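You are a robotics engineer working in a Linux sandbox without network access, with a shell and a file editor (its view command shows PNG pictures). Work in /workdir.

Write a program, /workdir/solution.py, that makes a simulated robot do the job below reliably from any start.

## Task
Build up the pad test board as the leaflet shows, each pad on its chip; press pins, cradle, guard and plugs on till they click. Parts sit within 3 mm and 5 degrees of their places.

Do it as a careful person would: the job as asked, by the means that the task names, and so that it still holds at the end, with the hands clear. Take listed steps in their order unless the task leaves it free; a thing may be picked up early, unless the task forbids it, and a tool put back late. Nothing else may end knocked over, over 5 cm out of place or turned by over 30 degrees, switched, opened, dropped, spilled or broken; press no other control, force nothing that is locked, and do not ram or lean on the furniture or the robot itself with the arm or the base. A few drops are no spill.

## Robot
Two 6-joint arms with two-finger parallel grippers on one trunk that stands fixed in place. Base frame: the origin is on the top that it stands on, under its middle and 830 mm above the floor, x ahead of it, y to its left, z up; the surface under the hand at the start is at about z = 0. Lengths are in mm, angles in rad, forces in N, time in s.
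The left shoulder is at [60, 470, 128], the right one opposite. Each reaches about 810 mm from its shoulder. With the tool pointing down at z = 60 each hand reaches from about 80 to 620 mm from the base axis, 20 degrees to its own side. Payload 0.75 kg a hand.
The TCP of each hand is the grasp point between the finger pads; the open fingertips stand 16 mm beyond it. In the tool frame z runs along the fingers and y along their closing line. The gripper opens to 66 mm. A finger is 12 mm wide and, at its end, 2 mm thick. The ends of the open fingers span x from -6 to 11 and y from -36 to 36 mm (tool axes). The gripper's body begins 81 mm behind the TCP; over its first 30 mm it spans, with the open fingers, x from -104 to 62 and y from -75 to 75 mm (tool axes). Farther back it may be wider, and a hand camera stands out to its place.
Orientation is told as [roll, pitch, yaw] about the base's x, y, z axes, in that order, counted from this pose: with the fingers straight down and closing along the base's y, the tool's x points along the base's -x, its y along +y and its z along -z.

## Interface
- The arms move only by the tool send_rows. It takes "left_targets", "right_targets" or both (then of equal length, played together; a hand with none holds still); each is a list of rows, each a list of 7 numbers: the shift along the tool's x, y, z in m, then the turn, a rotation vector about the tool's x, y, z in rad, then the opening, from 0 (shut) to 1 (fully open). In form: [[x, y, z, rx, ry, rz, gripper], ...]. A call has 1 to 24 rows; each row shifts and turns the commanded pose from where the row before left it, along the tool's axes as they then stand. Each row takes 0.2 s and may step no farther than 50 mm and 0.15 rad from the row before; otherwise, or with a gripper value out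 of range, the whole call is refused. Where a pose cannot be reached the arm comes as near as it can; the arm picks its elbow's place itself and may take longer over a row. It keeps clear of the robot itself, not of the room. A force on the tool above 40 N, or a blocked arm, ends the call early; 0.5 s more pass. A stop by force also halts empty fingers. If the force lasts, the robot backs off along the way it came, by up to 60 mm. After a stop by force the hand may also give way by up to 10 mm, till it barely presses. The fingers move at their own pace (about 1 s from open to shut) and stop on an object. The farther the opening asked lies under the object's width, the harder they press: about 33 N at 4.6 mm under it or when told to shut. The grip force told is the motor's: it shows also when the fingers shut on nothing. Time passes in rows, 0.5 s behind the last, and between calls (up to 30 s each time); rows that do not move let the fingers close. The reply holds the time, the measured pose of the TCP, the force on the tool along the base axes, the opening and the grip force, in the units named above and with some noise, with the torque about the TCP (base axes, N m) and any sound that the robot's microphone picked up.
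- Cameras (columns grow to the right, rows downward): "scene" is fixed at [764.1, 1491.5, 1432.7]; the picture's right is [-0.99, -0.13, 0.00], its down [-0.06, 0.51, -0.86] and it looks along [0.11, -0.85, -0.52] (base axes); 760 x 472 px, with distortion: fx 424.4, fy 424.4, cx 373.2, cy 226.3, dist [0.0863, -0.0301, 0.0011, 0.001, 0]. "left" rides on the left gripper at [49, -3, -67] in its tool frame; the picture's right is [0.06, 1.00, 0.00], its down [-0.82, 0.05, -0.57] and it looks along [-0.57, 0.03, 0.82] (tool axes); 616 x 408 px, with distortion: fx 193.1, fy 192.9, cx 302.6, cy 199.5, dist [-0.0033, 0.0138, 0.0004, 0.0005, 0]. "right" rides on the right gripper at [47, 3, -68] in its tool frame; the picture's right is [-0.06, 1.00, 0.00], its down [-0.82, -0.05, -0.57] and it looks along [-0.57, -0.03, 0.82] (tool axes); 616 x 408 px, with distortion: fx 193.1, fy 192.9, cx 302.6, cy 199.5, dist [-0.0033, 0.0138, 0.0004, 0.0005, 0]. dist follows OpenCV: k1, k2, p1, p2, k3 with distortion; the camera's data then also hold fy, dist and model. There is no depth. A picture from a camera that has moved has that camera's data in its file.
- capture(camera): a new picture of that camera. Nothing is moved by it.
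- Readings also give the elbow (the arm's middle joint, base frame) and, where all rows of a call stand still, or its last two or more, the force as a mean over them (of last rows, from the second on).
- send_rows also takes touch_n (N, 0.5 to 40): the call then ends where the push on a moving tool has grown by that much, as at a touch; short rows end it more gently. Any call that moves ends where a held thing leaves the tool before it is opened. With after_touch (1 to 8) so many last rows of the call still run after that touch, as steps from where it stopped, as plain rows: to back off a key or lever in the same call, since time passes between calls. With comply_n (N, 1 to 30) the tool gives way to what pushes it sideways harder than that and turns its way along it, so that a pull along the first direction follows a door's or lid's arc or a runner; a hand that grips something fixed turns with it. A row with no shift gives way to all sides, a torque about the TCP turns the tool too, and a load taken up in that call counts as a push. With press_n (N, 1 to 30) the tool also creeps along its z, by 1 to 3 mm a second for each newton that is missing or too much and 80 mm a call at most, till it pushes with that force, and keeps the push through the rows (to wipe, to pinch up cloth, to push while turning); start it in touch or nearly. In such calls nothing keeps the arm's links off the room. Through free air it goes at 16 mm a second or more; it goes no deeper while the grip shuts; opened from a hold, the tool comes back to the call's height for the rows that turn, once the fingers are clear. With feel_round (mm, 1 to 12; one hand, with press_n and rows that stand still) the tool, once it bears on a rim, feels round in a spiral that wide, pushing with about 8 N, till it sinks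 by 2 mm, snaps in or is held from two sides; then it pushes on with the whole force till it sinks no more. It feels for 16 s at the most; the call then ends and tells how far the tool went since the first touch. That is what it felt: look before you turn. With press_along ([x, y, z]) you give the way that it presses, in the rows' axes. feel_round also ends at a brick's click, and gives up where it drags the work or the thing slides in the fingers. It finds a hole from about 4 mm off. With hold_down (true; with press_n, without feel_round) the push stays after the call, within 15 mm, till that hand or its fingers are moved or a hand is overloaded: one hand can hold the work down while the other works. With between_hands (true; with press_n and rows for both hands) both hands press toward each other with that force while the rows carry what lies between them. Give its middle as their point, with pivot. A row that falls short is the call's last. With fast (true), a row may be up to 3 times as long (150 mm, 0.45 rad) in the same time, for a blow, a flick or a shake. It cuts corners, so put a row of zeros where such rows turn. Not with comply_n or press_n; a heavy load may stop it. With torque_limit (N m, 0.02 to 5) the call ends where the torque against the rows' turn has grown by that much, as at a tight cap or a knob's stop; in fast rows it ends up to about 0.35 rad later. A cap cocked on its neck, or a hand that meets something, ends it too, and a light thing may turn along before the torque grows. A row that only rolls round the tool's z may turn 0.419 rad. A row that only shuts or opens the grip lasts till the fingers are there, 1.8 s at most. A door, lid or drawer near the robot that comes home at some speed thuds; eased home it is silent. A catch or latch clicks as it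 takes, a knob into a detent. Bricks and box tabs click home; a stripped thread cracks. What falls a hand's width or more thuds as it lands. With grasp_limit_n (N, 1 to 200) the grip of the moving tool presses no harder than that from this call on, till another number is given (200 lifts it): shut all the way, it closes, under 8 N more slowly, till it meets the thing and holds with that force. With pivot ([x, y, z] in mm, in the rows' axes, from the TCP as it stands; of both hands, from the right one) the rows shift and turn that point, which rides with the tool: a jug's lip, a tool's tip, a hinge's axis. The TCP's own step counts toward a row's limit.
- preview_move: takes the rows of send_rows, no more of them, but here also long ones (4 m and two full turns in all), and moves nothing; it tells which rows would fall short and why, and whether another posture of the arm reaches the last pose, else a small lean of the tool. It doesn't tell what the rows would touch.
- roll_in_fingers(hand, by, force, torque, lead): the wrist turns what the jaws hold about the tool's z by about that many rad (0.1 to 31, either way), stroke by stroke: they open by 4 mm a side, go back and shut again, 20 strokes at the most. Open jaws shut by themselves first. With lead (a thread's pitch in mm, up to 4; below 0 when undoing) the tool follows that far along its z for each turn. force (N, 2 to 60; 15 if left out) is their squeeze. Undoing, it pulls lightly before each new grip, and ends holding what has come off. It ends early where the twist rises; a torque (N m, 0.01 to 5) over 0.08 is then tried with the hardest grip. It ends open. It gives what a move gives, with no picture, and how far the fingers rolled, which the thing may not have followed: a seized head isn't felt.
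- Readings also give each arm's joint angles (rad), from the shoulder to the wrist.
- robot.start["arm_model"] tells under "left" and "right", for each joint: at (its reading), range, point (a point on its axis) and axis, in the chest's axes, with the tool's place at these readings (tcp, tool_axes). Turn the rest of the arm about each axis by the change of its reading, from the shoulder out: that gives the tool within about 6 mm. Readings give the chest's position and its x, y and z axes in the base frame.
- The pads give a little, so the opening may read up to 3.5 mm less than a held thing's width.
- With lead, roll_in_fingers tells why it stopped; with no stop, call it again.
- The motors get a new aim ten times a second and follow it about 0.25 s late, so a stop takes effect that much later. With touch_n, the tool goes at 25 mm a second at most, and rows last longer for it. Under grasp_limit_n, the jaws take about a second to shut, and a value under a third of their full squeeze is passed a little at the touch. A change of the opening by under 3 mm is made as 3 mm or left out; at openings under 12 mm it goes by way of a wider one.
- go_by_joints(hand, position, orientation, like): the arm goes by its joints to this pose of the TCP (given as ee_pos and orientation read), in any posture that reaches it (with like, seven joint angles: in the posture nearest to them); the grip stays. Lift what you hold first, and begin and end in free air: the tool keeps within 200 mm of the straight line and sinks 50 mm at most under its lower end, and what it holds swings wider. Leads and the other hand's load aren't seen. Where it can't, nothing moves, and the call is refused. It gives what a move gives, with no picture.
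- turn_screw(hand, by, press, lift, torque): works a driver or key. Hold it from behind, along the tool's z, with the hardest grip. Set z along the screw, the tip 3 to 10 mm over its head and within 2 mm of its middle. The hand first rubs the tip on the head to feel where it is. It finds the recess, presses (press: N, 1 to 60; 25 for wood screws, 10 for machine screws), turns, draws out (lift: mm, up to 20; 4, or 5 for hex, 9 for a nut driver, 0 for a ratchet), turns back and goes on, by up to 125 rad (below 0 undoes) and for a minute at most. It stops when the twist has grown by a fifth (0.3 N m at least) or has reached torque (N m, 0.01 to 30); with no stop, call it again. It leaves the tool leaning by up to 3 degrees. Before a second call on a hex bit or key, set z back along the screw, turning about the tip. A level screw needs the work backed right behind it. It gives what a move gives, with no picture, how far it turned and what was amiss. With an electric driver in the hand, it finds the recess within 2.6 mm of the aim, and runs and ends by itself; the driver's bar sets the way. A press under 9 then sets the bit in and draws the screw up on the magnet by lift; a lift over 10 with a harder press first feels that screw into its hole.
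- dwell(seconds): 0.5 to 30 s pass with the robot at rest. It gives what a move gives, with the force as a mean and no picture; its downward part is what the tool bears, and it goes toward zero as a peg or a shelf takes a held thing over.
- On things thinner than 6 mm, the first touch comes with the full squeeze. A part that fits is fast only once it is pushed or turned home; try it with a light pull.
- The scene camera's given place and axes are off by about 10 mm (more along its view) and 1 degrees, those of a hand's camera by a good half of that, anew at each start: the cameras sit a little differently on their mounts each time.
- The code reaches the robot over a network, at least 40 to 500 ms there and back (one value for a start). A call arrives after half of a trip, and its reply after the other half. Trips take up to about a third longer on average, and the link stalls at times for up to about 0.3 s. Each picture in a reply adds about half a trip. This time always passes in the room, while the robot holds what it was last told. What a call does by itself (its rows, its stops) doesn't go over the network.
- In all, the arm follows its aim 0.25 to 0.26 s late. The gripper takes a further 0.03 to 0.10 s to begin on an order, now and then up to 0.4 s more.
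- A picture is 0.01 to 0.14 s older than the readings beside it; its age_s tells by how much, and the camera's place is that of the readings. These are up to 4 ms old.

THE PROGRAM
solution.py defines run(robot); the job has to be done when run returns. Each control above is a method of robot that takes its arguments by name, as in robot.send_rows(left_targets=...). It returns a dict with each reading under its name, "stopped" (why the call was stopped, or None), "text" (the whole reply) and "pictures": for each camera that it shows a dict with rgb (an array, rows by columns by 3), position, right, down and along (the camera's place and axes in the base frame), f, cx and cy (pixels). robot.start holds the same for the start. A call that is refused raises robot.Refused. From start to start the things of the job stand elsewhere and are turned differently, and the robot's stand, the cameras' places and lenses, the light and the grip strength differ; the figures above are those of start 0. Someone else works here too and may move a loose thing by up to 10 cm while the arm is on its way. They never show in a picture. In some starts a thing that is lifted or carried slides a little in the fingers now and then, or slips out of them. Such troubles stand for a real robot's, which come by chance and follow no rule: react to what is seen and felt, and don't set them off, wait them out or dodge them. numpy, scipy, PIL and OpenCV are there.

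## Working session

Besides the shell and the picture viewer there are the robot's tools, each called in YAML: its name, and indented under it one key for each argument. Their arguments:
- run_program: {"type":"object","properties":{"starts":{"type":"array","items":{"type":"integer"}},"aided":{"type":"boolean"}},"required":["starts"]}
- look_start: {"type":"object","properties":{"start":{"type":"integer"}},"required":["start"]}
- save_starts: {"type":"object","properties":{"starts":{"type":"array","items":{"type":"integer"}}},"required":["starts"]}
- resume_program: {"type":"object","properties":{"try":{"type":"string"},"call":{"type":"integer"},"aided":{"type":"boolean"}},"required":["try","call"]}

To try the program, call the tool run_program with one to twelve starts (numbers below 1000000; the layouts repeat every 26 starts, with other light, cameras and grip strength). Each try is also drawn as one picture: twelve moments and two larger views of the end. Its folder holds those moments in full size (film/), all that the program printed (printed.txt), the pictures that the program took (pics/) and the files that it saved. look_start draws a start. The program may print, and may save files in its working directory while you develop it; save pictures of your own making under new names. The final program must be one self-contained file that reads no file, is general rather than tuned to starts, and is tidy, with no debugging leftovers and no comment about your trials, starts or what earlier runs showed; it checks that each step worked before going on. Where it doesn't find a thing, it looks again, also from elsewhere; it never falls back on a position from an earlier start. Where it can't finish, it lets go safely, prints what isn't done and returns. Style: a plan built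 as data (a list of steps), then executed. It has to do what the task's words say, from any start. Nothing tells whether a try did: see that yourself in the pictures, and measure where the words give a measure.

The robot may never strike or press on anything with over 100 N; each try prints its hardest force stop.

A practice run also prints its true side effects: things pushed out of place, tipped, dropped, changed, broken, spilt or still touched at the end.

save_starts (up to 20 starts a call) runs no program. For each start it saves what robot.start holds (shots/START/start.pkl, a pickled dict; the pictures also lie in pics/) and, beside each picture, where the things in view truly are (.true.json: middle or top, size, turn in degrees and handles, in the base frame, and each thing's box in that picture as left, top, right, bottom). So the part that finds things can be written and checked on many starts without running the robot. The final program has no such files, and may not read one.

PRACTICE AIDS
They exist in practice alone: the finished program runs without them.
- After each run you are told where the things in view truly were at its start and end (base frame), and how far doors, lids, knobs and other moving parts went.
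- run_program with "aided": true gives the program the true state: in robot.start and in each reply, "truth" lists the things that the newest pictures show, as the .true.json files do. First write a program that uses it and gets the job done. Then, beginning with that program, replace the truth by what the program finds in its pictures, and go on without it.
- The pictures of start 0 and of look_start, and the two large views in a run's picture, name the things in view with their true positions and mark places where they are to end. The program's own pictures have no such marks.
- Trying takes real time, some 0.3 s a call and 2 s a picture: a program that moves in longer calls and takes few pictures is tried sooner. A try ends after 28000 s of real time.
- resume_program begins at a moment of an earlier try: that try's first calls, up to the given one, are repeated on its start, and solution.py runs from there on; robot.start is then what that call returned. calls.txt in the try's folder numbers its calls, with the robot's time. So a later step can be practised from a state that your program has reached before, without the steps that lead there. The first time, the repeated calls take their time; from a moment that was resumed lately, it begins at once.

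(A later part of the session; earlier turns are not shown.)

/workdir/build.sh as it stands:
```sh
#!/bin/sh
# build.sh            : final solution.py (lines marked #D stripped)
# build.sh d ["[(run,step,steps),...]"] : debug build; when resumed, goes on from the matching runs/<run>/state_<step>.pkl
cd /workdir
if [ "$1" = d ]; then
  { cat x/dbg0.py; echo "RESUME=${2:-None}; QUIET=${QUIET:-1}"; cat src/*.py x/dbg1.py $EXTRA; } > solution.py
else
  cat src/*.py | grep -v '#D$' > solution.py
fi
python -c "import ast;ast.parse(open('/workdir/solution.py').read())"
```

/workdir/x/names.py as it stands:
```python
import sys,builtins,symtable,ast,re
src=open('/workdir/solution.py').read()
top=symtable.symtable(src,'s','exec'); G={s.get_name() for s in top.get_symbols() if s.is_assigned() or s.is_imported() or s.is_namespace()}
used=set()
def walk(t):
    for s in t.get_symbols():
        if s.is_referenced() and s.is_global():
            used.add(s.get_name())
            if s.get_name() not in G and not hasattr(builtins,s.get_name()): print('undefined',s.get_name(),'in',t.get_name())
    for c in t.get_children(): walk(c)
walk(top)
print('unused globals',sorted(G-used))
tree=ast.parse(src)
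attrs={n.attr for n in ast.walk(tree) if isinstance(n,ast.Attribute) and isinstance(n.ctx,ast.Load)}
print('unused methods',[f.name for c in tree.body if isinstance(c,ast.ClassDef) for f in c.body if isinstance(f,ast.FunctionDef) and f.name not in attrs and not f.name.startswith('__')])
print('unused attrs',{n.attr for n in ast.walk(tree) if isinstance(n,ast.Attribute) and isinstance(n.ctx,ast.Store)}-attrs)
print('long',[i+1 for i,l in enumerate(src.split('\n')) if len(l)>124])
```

```bash
cd /workdir && cat p14.py
```

```text
from devlib import *
for f in sorted(glob.glob('runs/0[56]*/state_17.pkl')):
    run=f.split('/')[1]
    try: sc=state(run,'17')
    except Exception as e: continue
    if sc.leaflet_home is None or len(sc.mounted)<13: continue
    arm=sc.nearest_arm(sc.leaflet_home[:3,3]); goal=clear_of_post(sc,arm,sc.leaflet_home); t=time.time()
    gap,way=leaflet_way(sc,arm,goal); t=time.time()-t; lf,=sc.of(LEAFLET); hold=leaflet_hold(arm,np.vstack([[lf.pose],way,[goal]])); q=arm.link.solve(way@hold)[0]
    m=sc.mounted; sc.mounted=[]; g0,w0=leaflet_way(sc,arm,goal); skin=LEAFLET.skin@np.swapaxes(w0[:,:3,:3],1,2)+w0[:,None,:3,3]
    old=min(gaps(x.kind.solids,x.pose,skin,np.zeros(skin.shape[1])).min() for x in m)
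    print(run,int(run[-4:])%26,'gap %.0f lift %.0f n %d ext %.2f step %.2f  old gap to parts %.0f  %.1fs'%(gap,way[0,2,3],len(way),arm.told.extent(q).max(),np.abs(np.diff(q,axis=0)).max(),old,t),flush=True)
sc=state('066_start2738','16'); seat=sc.board.pose@shift(0,-39,21.7); th=sc.of(WHITE_PLUG)[0]
t=time.time(); m=choose_move(sc,th,seat); print(m.cost,m.arm.name,m.goal is seat,time.time()-t)
sc=state('066_start2738','end'); th=sc.of(WHITE_PLUG)[0]; sc.things=[t for t in sc.things if t.kind is not LEAFLET]; seat=sc.board.pose@shift(0,-39,21.7)
t=time.time(); m=choose_move(sc,th,seat); print(m.cost,m.arm.name,m.goal is seat,np.degrees(np.arccos(-m.hold[2,2])),time.time()-t)
```

```bash
cd /workdir && wc -l src/*.py && diff -r old/src_066 src; cat src/z_plan.py
```

```text
   103 src/a_geom.py
    77 src/b_kin.py
   115 src/c_shape.py
   172 src/d_shot.py
   101 src/e_parts.py
   131 src/e_qkinds.py
   184 src/f_arm.py
    98 src/g_calib.py
   205 src/h_bench.py
   143 src/i_plan.py
    80 src/i_rods.py
   242 src/j_scene.py
   224 src/k_grasp.py
    66 src/l_moves.py
   192 src/m_survey.py
   125 src/n_stock.py
   419 src/o_mount.py
    78 src/z_plan.py
  2755 total
diff -r old/src_066/k_grasp.py src/k_grasp.py
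211c211
<     easiest = min(picks[arm].costs.min() for arm in arms)
---
>     easiest, direct = min(picks[arm].costs.min() for arm in arms), best.cost
217c217
<         for arm in arms if onward / 2 + DETOUR + easiest < best.cost else []:
---
>         for arm in arms if onward / 2 + DETOUR + easiest < best.cost and onward < direct - DETOUR else []:
diff -r old/src_066/m_survey.py src/m_survey.py
53,54c53,54
< # How high the leaflet is carried, and how far its middle keeps from the turret's axis: as it stands and when lifted.
< LEAFLET_LIFT, STANDING_OFF, LIFTED_OFF = 55, 218, 234
---
> # How high the leaflet may be carried, and how far its middle keeps from the turret's axis: standing and lifted.
> LEAFLET_LIFTS, STANDING_OFF, LIFTED_OFF = (55, 85, 115), 218, 234
81,82d80
<     start, end = (shift(z=LEAFLET_LIFT) @ off_turret(arm, where, LIFTED_OFF) for where in (leaflet.pose, goal))
<     swing = np.diff([np.arctan2(*(where[:2, 3] - axis[:2, 3])[::-1]) for where in (start, end)])[0]
84c82,84
<     for inward in (0, 15, 30, 45, -15):
---
>     for lift, inward in itertools.product(LEAFLET_LIFTS, (0, 15, 30, 45, -15, 100)):
>         start, end = (shift(z=lift) @ off_turret(arm, where, LIFTED_OFF) for where in (leaflet.pose, goal))
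>         swing = np.diff([np.arctan2(*(where[:2, 3] - axis[:2, 3])[::-1]) for where in (start, end)])[0]
91,92c91,92
<                          for thing in scene.of(POST, SIGN)), way))
<     return max(ways, key=lambda pair: pair[0])
---
>                          for thing in scene.of(POST, SIGN) + scene.mounted), way))
>     return max(ways, key=lambda pair: pair[0] - 0.05 * pair[1][0, 2, 3])
130c130
<     for _ in range(5):
---
>     for _ in range(4):
150c150
<             carried = (arm.opening > 1 and arm.line(shift(z=25 - LEAFLET_LIFT) @ way[0] @ hold, 5)
---
>             carried = (arm.opening > 1 and arm.line(shift(z=25 - way[0, 2, 3]) @ way[0] @ hold, 5)
diff -r old/src_066/z_plan.py src/z_plan.py
8c8
< Step = namedtuple("Step", "what action details", defaults=[()])
---
> Step = namedtuple("Step", "what action details attempts", defaults=[(), 10])
37c37
<     Step("put the leaflet back", put_leaflet_back),
---
>     Step("put the leaflet back", put_leaflet_back, attempts=3),
40d39
< ATTEMPTS = 10
61c60
<     for attempt in range(ATTEMPTS):
---
>     for attempt in range(step.attempts):


# ---------------------------------------------------------------- the plan

# A part's seat is in the board's frame; entry is how far above it the part meets its guides, clicks whether it
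# has to be pressed home, host the part that it has to be lined up with.
Part = namedtuple("Part", "kind seat entry clicks host", defaults=[0, False, None])
Step = namedtuple("Step", "what action details attempts", defaults=[(), 10])


def mounting(what, *part):
    return Step(what, mount, [Part(*part)])


PLAN = [
    Step("find the board, the trays and the leaflet", get_bearings),
    Step("make room for the arms", set_leaflet_aside),
    Step("find the parts", take_stock),
    mounting("lay the blue pad on its chip", BLUE_PAD, (-36, 12, 25.6)),
    mounting("lay the pink pad on its chip", PINK_PAD, (0, 12, 27.6)),
    mounting("lay the yellow pad on its chip", YELLOW_PAD, (36, 12, 23.6)),
    mounting("set the heat sink on the pads", SINK, (0, 12, 31.6), 12.4),
    mounting("press the first pin in", PIN, (-66, -6, 22.6), 15, True),
    mounting("press the second pin in", PIN, (66, 30, 22.6), 15, True),
    mounting("press the third pin in", PIN, (66, -6, 22.6), 15, True),
    mounting("press the fourth pin in", PIN, (-66, 30, 22.6), 15, True),
    mounting("press the cradle on", CRADLE, (0, 12, 49.6), 12, True),
    mounting("lay the first fan in", FAN, (-22, 12, 64.6), 8, False, CRADLE),
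    mounting("lay the second fan in", FAN, (22, 12, 64.6), 8, False, CRADLE),
    mounting("press the guard on", GUARD, (0, 12, 72.6), 12, True, CRADLE),
    mounting("press the red plug in", RED_PLUG, (-40, -39, 21.7), 10, True),
    mounting("press the white plug in", WHITE_PLUG, (0, -39, 21.7), 10, True),
    mounting("press the orange plug in", ORANGE_PLUG, (40, -39, 21.7), 10, True),
    Step("make sure that nothing has come loose", refasten),
]
TIDYING = [
    Step("put the leaflet back", put_leaflet_back, attempts=3),
    Step("take the hands away", lambda scene: [park(scene, arm) for arm in scene.arms]),
]


def recover(scene):
    """After a setback: ease off, rise a little, look for what has been moved and lay down what a hand holds."""
    for arm in scene.arms:
        if arm.astray:
            arm.unwind(at_height(arm.link, lookout(arm, *LOOKOUTS[0]), 400))
        arm.relax()
        if arm.tool[2, 3] < 130:
            arm.follow(at_height(arm.link, np.tile(arm.q, (4, 1)), arm.tool[2, 3] + np.linspace(8, 32, 4)))
    if scene.unsure:
        find_furniture_again(scene)
    for arm in scene.arms:
        if arm.load:
            check_load(scene, arm)
            put_by(scene, arm)


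def carry_out(scene, step):
    """Try a step until it has worked; False if it never did."""
    for attempt in range(step.attempts):
        try:
            if attempt:
                recover(scene)
            step.action(scene, *step.details)
            return True
        except Exception as trouble:
            print(f"{step.what}: {trouble}")
            isinstance(trouble, Setback) or print(traceback.format_exc())  #D
    return False


def run(robot):
    scene = Scene([Arm(robot, name) for name in ("left", "right")])
    undone = list(PLAN)
    while undone and carry_out(scene, undone[0]):
        undone.pop(0)
    undone += [step for step in [Step("lay down what is held", recover)] + TIDYING if not carry_out(scene, step)]
    print("not done: " + "; ".join(step.what for step in undone) if undone else "The board is built up.")
```

```bash
cd /workdir && sed -i "s/int(run\[-4:\])/int(run.split('start')[1])/" p14.py && ./build.sh && python x/names.py; (timeout 400 python p14.py > v/p14.txt 2>&1 &) ; sed -n 45,192p src/m_survey.py
```

```text
unused globals ['LEAFLET_EDGE', 'run']
unused methods []
unused attrs set()
long []
        if not scene.of(kind):
            raise Setback(f"the {kind.name} isn't to be seen")


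# ---------------------------------------------------------------- the leaflet

LEAFLET_EDGE = shift(0, 57, 264) @ turn("x", -30.3 * DEG) @ shift(z=-12) @ pose(DOWNWARD)
LEAFLET_HOLDS = [LEAFLET_EDGE @ turn("y", tilt * DEG) @ turn("z", flip) for tilt in (0, 20, -20) for flip in (0, np.pi)]
# How high the leaflet may be carried, and how far its middle keeps from the turret's axis: standing and lifted.
LEAFLET_LIFTS, STANDING_OFF, LIFTED_OFF = (55, 85, 115), 218, 234


def find_leaflet(scene, arm):
    """Look at the leaflet from above and note where it stands; False if it isn't near where it was."""
    leaflet, = scene.of(LEAFLET)
    shots = []
    for x in (-170, 170, 0):
        shots += look_at(scene, arm, apply(leaflet.pose, (x, 20, 200)), 260, [leaflet])
    scene.screen(shots, leaflet)
    fit = best_fit(shots, LEAFLET, [leaflet.pose], spread((25, 25, 0.01), (0.01, 0.01, 6)), scene.rng, 8, 40, 0.5)
    note("leaflet", fit.score, fit.count, to_twist(inverse(leaflet.pose) @ fit.pose) / spread(1, 1))  #D
    found = fit.score > 0.25 and paper_share(shots, fit.pose) > 0.6
    if found:
        leaflet.pose = flat(*fit.pose[:2, 3], 0, heading(fit.pose))
    return found


def off_turret(arm, where, distance):
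    """The leaflet's pose, moved forward till the arm's turret is at least that far behind its middle."""
    return where @ shift(y=min(apply(inverse(where), arm.link.stand[:3, 3])[1] - distance, 0))


def leaflet_way(scene, arm, goal):
    """The least gap, and the leaflet's poses, on its best way round the arm's turret to above goal."""
    leaflet, = scene.of(LEAFLET)
    axis = shift(*arm.link.stand[:2, 3])
    ways = []
    for lift, inward in itertools.product(LEAFLET_LIFTS, (0, 15, 30, 45, -15, 100)):
        start, end = (shift(z=lift) @ off_turret(arm, where, LIFTED_OFF) for where in (leaflet.pose, goal))
        swing = np.diff([np.arctan2(*(where[:2, 3] - axis[:2, 3])[::-1]) for where in (start, end)])[0]
        drawn = off_turret(arm, shift(*inward * unit(axis[:2, 3] - start[:2, 3])) @ start, LIFTED_OFF)
        round_ = [axis @ turn("z", angle) @ inverse(axis) @ drawn
                  for angle in np.linspace(0, swing, int(abs(swing) / 0.05) + 2)]
        way = np.vstack([[start], between(start, drawn, 12), round_, between(round_[-1], end, 12)])
        skin = LEAFLET.skin @ np.swapaxes(way[:, :3, :3], 1, 2) + way[:, None, :3, 3]
        ways.append((min(gaps(thing.kind.solids, thing.pose, skin, np.zeros(skin.shape[1]))[3:-2].min(initial=25)
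                         for thing in scene.of(POST, SIGN) + scene.mounted), way))
    return max(ways, key=lambda pair: pair[0] - 0.05 * pair[1][0, 2, 3])


def leaflet_hold(arm, poses):
    """The hold that keeps the joints off their ends and the wrist off the turret's axis through these poses."""
    def strain(hold):
        q = arm.link.solve(np.vstack([poses @ hold, poses @ hold @ shift(z=-70)]))[0]
        wrist = norm(arm.link.chain(q)[1][:, :2] - arm.link.stand[:2, 3], axis=1).min()
        return max(arm.told.extent(q).max(), 1.15 - wrist / 150, 0.75)

    return min(LEAFLET_HOLDS, key=strain)


def stand_leaflet(arm, hold, spot):
    """Lower the held leaflet onto a spot, or a little farther forward where something is in the way."""
    for _ in range(3):
        if (arm.line(shift(z=26) @ off_turret(arm, spot, LIFTED_OFF) @ hold, 4)
                and arm.line(shift(z=12) @ spot @ hold, 4)):
            break
        spot = off_turret(arm, spot, LIFTED_OFF) @ shift(y=-12)
    arm.lower(spot @ hold, FINGERTIP, 8, -3, stride=3)
    arm.relax()


def clear_of_post(scene, arm, goal):
    """A pose for the leaflet that is hardly off goal, and keeps off the arm's turret and off what stands near."""
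    def merit(offset):
        skin = apply(off_turret(arm, goal @ shift(*offset), STANDING_OFF), LEAFLET.skin)
        return min(25, *(thing.gap(skin) for thing in scene.of(POST, SIGN))) - 0.3 * norm(offset)

    return off_turret(arm, goal @ shift(*max(itertools.product((0, -12, 12), (0, -10)), key=merit)), STANDING_OFF)


def carry_leaflet(scene, arm, goal):
    """Take the leaflet by its top edge and stand it at goal."""
    leaflet, = scene.of(LEAFLET)
    goal = clear_of_post(scene, arm, goal)
    make_way(scene, arm)
    for _ in range(4):
        if not find_leaflet(scene, arm):
            scene.things.remove(leaflet)
            shots = [look_from(arm, place) for place in OUTER_LOOKOUTS + LOOKOUTS[:6]]
            scene.pick_out(shots, PlanView(shots, (-500, -1000), (700, 1000), 5, scene), LEAFLET, 14)
            leaflet, = scene.of(LEAFLET) or [leaflet]
            scene.things = [thing for thing in scene.things if thing is not leaflet] + [leaflet]
            continue
        miss = to_twist(inverse(goal) @ leaflet.pose)
        if norm(miss[:3]) < 22 and norm(miss[3:]) < 8 * DEG:
            return park(scene, arm)
        gap, way = leaflet_way(scene, arm, goal)
        hold = leaflet_hold(arm, np.vstack([[leaflet.pose], way, [goal]]))
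        note("way", gap, apply(inverse(leaflet.pose), arm.link.stand[:3, 3]), arm.link.solve(leaflet.pose @ hold)[0])  #D
        arm.grip(OPEN)
        go(scene, arm, arm.link.solve(leaflet.pose @ hold @ shift(z=-70))[0])
        if arm.line(leaflet.pose @ hold, 6):
            arm.settle(leaflet.pose @ hold, FINGERTIP, across=2, tries=3)
            arm.grip(0)
            note("gripped", arm.opening, arm.force)  #D
            carried = (arm.opening > 1 and arm.line(shift(z=25 - way[0, 2, 3]) @ way[0] @ hold, 5)
                       and arm.line(way[0] @ hold, 5) and arm.follow(arm.link.solve(way @ hold)[0]))
            reached = arm.tool @ inverse(hold)
            leaflet.pose = goal if carried else flat(*reached[:2, 3], 0, heading(reached))
            if arm.opening > 1:
                stand_leaflet(arm, hold, leaflet.pose)
            note("set", arm.opening, arm.force, arm.tool[:3, 3] - (goal @ hold)[:3, 3])  #D
            arm.grip(OPEN)
        arm.line(arm.tool @ shift(z=-70), 15)
    raise Setback("the leaflet doesn't stand where it should")


def look_from(arm, place):
    arm.follow(np.linspace(arm.q, at_height(arm.link, arm.q, max(310, arm.tool[2, 3])), 6)[1:], 0)
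    sweep(arm, lookout(arm, *place))
    return arm.look()


def set_leaflet_aside(scene):
    """If the leaflet stands between an arm and the parts, stand it on the bare top beside that arm."""
    leaflet, = scene.of(LEAFLET)
    home = leaflet.pose if scene.leaflet_home is None else scene.leaflet_home
    arm = scene.nearest_arm(home[:3, 3])
    axis = shift(*arm.link.stand[:2, 3])
    if norm(home[:2, 3] - axis[:2, 3]) > 400:
        return
    make_way(scene, arm)
    shots = [look_from(arm, place) for place in OUTER_LOOKOUTS]
    plan = PlanView(shots, axis[:2, 3] - 750, axis[:2, 3] + 750, 5, scene)
    scene.note_signs(plan)
    for clutter, swing in itertools.product((0.015, 0.04), (125, 135, 115, 145, 105)):
        goal = axis @ turn("z", -arm.link.side * swing * DEG) @ inverse(axis) @ off_turret(arm, home, LIFTED_OFF)
        note("aside", swing, plan.clutter(LEAFLET, goal), leaflet_way(scene, arm, goal)[0])  #D
        if plan.clutter(LEAFLET, goal) < clutter and leaflet_way(scene, arm, goal)[0] > 0:
            scene.leaflet_home = home
            return carry_leaflet(scene, arm, goal)
    park(scene, arm)


def put_leaflet_back(scene):
    if scene.leaflet_home is not None:
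        carry_leaflet(scene, scene.nearest_arm(scene.leaflet_home[:3, 3]), scene.leaflet_home)
        scene.leaflet_home = None
```

```bash
cd /workdir && sed -n 150,224p src/k_grasp.py; cat v/p14.txt
```

```text
        slide = np.linalg.solve(np.eye(3) + np.outer(lever, lever), way / 10)
        where = shift(*centre + slide) @ turn("z", lever @ slide / gyration) @ shift(*-centre) @ where
    return where


def pushing_posture(scene, arm, thing, point, way, near):
    """The cost and joint angles of the best way to set shut fingers before a point that is to be pushed."""
    tools = random_attitudes(scene.rng, 500, (-55, 55), 25)
    tools = tools[tools[:, :3, 2] @ unit(way) > -0.3]
    tools[:, :3, 3] = point - 12 * unit(way) - tools[:, :3, :3] @ FINGERTIP
    tools[:, 2, 3] += np.abs(tools[:, 2, :2]) @ (5, 2)
    costs, q = tool_costs(scene, arm, tools, 0, (), 0, near)
    for share in (0.5, 1):
        further = tool_costs(scene, arm, shift(*share * (way + 9 * unit(way))) @ tools, 0, [thing], 0)[0]
        costs = np.maximum(costs, further)
    return costs.min(), q[costs.argmin()]


def choose_push(scene, thing, arms, near):
    """The push with shut fingers that leaves a part easiest to grasp."""
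    def clearance(where):
        points = apply(where, thing.kind.skin)
        return np.array([(points[:, 2] - scene.level(points)).min()]
                        + [other.gap(points) for other in scene.things if other is not thing])

    best, skin = Push(np.inf, arms[0], None, None, None), apply(thing.pose, thing.kind.skin)
    sideways = upright(thing.kind, thing.pose)[:2, 1]
    for quarter, place, length in itertools.product(range(4), (0.08, 0.5, 0.92), (25, 45, 70)):
        frame = flat(0, 0, 0, np.arctan2(sideways[1], sideways[0]) + quarter * np.pi / 2)
        x, y, z = apply(inverse(frame), skin).T
        across = y.min() + place * np.ptp(y)
        point, way = apply(frame, (x[np.abs(y - across) < 7].min(), across, 0)), length * frame[:3, 0]
        point[2] = scene.level(point + np.outer(np.linspace(-0.6, 1, 9), way)).max() + 1.5
        goal = pushed(thing, point, way)
        if (z[np.abs(y - across) < 7].max() < point[2] + 2.5 or goal[:2, 1] @ thing.pose[:2, 1] < 0.5
                or (clearance(goal) < np.minimum(clearance(thing.pose), 2) - 2).any()):
            continue
        centre = apply(goal, thing.kind.middle)
        venture = 0.1 * norm(centre - thing.centre) * (not scene.on_top(centre))
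        for arm in arms:
            cost, q = pushing_posture(scene, arm, thing, point, way, near)
            cost += venture + DETOUR
            if cost < min(best.cost, HOPELESS):
                cost += min(askew_picks(scene, each, thing, goal).costs.min() for each in scene.arms) + DETOUR
                best = min(best, Push(cost, arm, q, way + 9 * unit(way), goal), key=lambda push: push.cost)
    return best


def choose_move(scene, thing, seat, planned=None, limit=np.inf):
    """The best way to bring a thing to its seat, or else to a spot from where that is easy.

    Ways that cost more than limit are of no interest."""
    arms, near = ([planned.arm], planned.pick) if planned else (scene.arms, None)
    picks = {arm: square_picks(scene, arm, thing, thing.pose, near) for arm in arms}
    final = np.array([hold.final for hold in thing.kind.holds])
    seats = {arm: final + place_costs(scene, arm, thing, seat, picks[arms[0]].holds, np.isfinite(final))
             for arm in scene.arms}
    best = min((cheapest(arm, picks[arm], seats[arm], seat) for arm in arms), key=lambda move: move.cost)
    if min(best.cost, limit) > 2 * DETOUR and min(picks[arm].costs.min() for arm in arms) > DETOUR:
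        for arm in arms:
            picks[arm] = Picks(*map(np.concatenate, zip(picks[arm], askew_picks(scene, arm, thing, thing.pose, near))))
    easiest, direct = min(picks[arm].costs.min() for arm in arms), best.cost
    spots = [planned.goal] if isinstance(planned, Move) and planned.goal is not seat else []
    for count, spot in enumerate(spots + free_spots(scene, thing) if easiest + 2 * DETOUR < best.cost else []):
        if min(best.cost, limit) < easiest + DETOUR + 0.7 + count / 30:
            break
        onward = min((square_picks(scene, arm, thing, spot).costs + seats[arm]).min() for arm in scene.arms)
        for arm in arms if onward / 2 + DETOUR + easiest < best.cost and onward < direct - DETOUR else []:
            places = place_costs(scene, arm, thing, spot, picks[arm].holds, np.isfinite(picks[arm].costs))
            best = min(best, cheapest(arm, picks[arm], places + onward / 2 + DETOUR, spot), key=lambda move: move.cost)
    wary = scene.wariness(thing.centre)
    if min(best.cost, limit) + 2 * wary > 4 * DETOUR and easiest + wary > 2 * DETOUR:
        push = choose_push(scene, thing, arms, near)
        return push if push.cost < best.cost + wary else best
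    return best
```

```bash
cd /workdir && sleep 100; cat v/p14.txt
```

```text
050_start20 20 gap 25 lift 55 n 49 ext 0.68 step 0.09  old gap to parts 52  1.7s
053_start2653 1 gap 25 lift 55 n 48 ext 0.60 step 0.05  old gap to parts 40  1.6s
053_start2656 4 gap 25 lift 55 n 49 ext 0.61 step 0.08  old gap to parts 60  1.8s
055_start2608 8 gap 25 lift 55 n 48 ext 0.65 step 0.05  old gap to parts 60  1.8s
055_start2610 10 gap 24 lift 55 n 51 ext 0.63 step 0.08  old gap to parts 11  1.8s
055_start2629 3 gap 25 lift 115 n 48 ext 0.72 step 0.05  old gap to parts -9  1.5s
055_start2632 6 gap 25 lift 55 n 48 ext 0.63 step 0.05  old gap to parts 60  1.6s
055_start2674 22 gap 25 lift 55 n 50 ext 0.77 step 0.05  old gap to parts 29  2.0s
059_start2600 0 gap 25 lift 55 n 48 ext 0.63 step 0.07  old gap to parts 60  1.9s
059_start2605 5 gap 25 lift 55 n 49 ext 0.60 step 0.08  old gap to parts 60  1.9s
059_start2621 21 gap 25 lift 55 n 50 ext 0.57 step 0.05  old gap to parts 60  1.8s
059_start2624 24 gap 25 lift 115 n 47 ext 0.63 step 0.05  old gap to parts -8  2.0s
061_start2612 12 gap 25 lift 55 n 54 ext 0.65 step 0.08  old gap to parts 12  2.0s
061_start2613 13 gap 25 lift 55 n 48 ext 0.60 step 0.09  old gap to parts 54  2.0s
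061_start2635 9 gap 25 lift 55 n 48 ext 0.62 step 0.07  old gap to parts 60  1.6s
061_start2748 18 gap 25 lift 85 n 48 ext 0.69 step 0.05  old gap to parts 22  1.7s
063_start2615 15 gap 25 lift 55 n 49 ext 0.60 step 0.09  old gap to parts 52  1.7s
063_start2617 17 gap 25 lift 55 n 48 ext 0.62 step 0.05  old gap to parts 39  1.8s
063_start2620 20 gap 25 lift 55 n 48 ext 0.61 step 0.05  old gap to parts 40  1.7s
063_start2623 23 gap 25 lift 55 n 48 ext 0.60 step 0.05  old gap to parts 60  1.8s
063_start2625 25 gap 25 lift 55 n 48 ext 0.59 step 0.05  old gap to parts 60  1.9s
063_start2663 11 gap 25 lift 55 n 51 ext 0.61 step 0.08  old gap to parts 33  2.0s
066_start2639 13 gap 25 lift 55 n 47 ext 0.60 step 0.05  old gap to parts 60  1.8s
066_start2730 0 gap 25 lift 55 n 48 ext 0.63 step 0.05  old gap to parts 60  1.8s
066_start2735 5 gap 25 lift 55 n 48 ext 0.60 step 0.08  old gap to parts 60  1.8s
066_start2751 21 gap 25 lift 55 n 49 ext 0.57 step 0.05  old gap to parts 60  1.8s
066_start2752 22 gap 25 lift 55 n 48 ext 0.70 step 0.05  old gap to parts 27  1.6s
066_start2754 24 gap 25 lift 115 n 48 ext 0.62 step 0.05  old gap to parts -7  1.9s
8.55723239017531 left False 2.411875009536743
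11.094808444655655 right True 45.0 3.382829189300537
```

save_starts:
  starts: [2780,2764,2733,2759,2757,2760,2762,2767,2770,2771,2772,2773,2775,2776,2779,2781,2785,2790,2800,2806]

```text
shots/2780: start.pkl, pics/000_scene.true.json, pics/000_right.true.json, pics/000_left.true.json
shots/2764: start.pkl, pics/000_scene.true.json, pics/000_right.true.json, pics/000_left.true.json
start 2733: the simulator could not run this start; take another
shots/2759: start.pkl, pics/000_scene.true.json, pics/000_right.true.json, pics/000_left.true.json
shots/2757: start.pkl, pics/000_scene.true.json, pics/000_right.true.json, pics/000_left.true.json
shots/2760: start.pkl, pics/000_scene.true.json, pics/000_right.true.json, pics/000_left.true.json
start 2762: the simulator could not run this start; take another
shots/2767: start.pkl, pics/000_scene.true.json, pics/000_right.true.json, pics/000_left.true.json
shots/2770: start.pkl, pics/000_scene.true.json, pics/000_right.true.json, pics/000_left.true.json
shots/2771: start.pkl, pics/000_scene.true.json, pics/000_right.true.json, pics/000_left.true.json
start 2772: the simulator could not run this start; take another
shots/2773: start.pkl, pics/000_scene.true.json, pics/000_right.true.json, pics/000_left.true.json
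shots/2775: start.pkl, pics/000_scene.true.json, pics/000_right.true.json, pics/000_left.true.json
shots/2776: start.pkl, pics/000_scene.true.json, pics/000_right.true.json, pics/000_left.true.json
shots/2779: start.pkl, pics/000_scene.true.json, pics/000_right.true.json, pics/000_left.true.json
shots/2781: start.pkl, pics/000_scene.true.json, pics/000_right.true.json, pics/000_left.true.json
shots/2785: start.pkl, pics/000_scene.true.json, pics/000_right.true.json, pics/000_left.true.json
shots/2790: start.pkl, pics/000_scene.true.json, pics/000_right.true.json, pics/000_left.true.json
start 2800: the simulator could not run this start; take another
shots/2806: start.pkl, pics/000_scene.true.json, pics/000_right.true.json, pics/000_left.true.json
```

```bash
cd /workdir && ./build.sh d && (time KEEP=1 timeout 300 python smoke.py 050_start20 3 7 16 19) 2>&1 | tail -25
```

```text
  #0 held 0.12 0.20 376 [-6.94 0.05 -0.49 -0.04 5.2 -0] [-8.04 0.04 -14 0.17 -3.26 -0]
  #0 board 0.80 1256 [0 -0 0 0 0.01 -0.01]
  #0 over [-0.05 -0.13 0.6]
  #0 over [-0.04 -0.11 0.24]
  #0 in [0 0] -0.79 [-0.02 0.03 -0.79]
  #0 pushed -6.28 0 [0 0 0] [-0.05 -0.09 -6.28]
  #0 pushed -6.28 0 [0 0 0] [-0.05 -0.09 -6.28]
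  #0 pushed -6.28 0 [0 0 0] [-0.05 -0.09 -6.28]
  #0 board 0.80 1266 [-0 0 -0.02 0.01 -0.02 0.01]
  #0 mounted 0.32 0.85 295 [3.16 -0.19 3.72 2.55 -0.45 0.01]
setback 7 the pin doesn't sit right
  #0 move white plug Push left 8.62 False
  #0 approach white plug [0.31 0.27 0.11 0.05]
  #0 approach white plug [0.29 0.02 0]
  #0   refit 0.52 [2.61 2.8 0.06]
setback 16 the white plug isn't where it was
Traceback (most recent call last):
  File "/workdir/smoke.py", line 20, in <module>
    st=PLAN[k]; devlib.W=st.details[0].kind.width
       ~~~~^^^
IndexError: list index out of range

real	0m18.240s
user	0m17.703s
sys	0m0.471s
```

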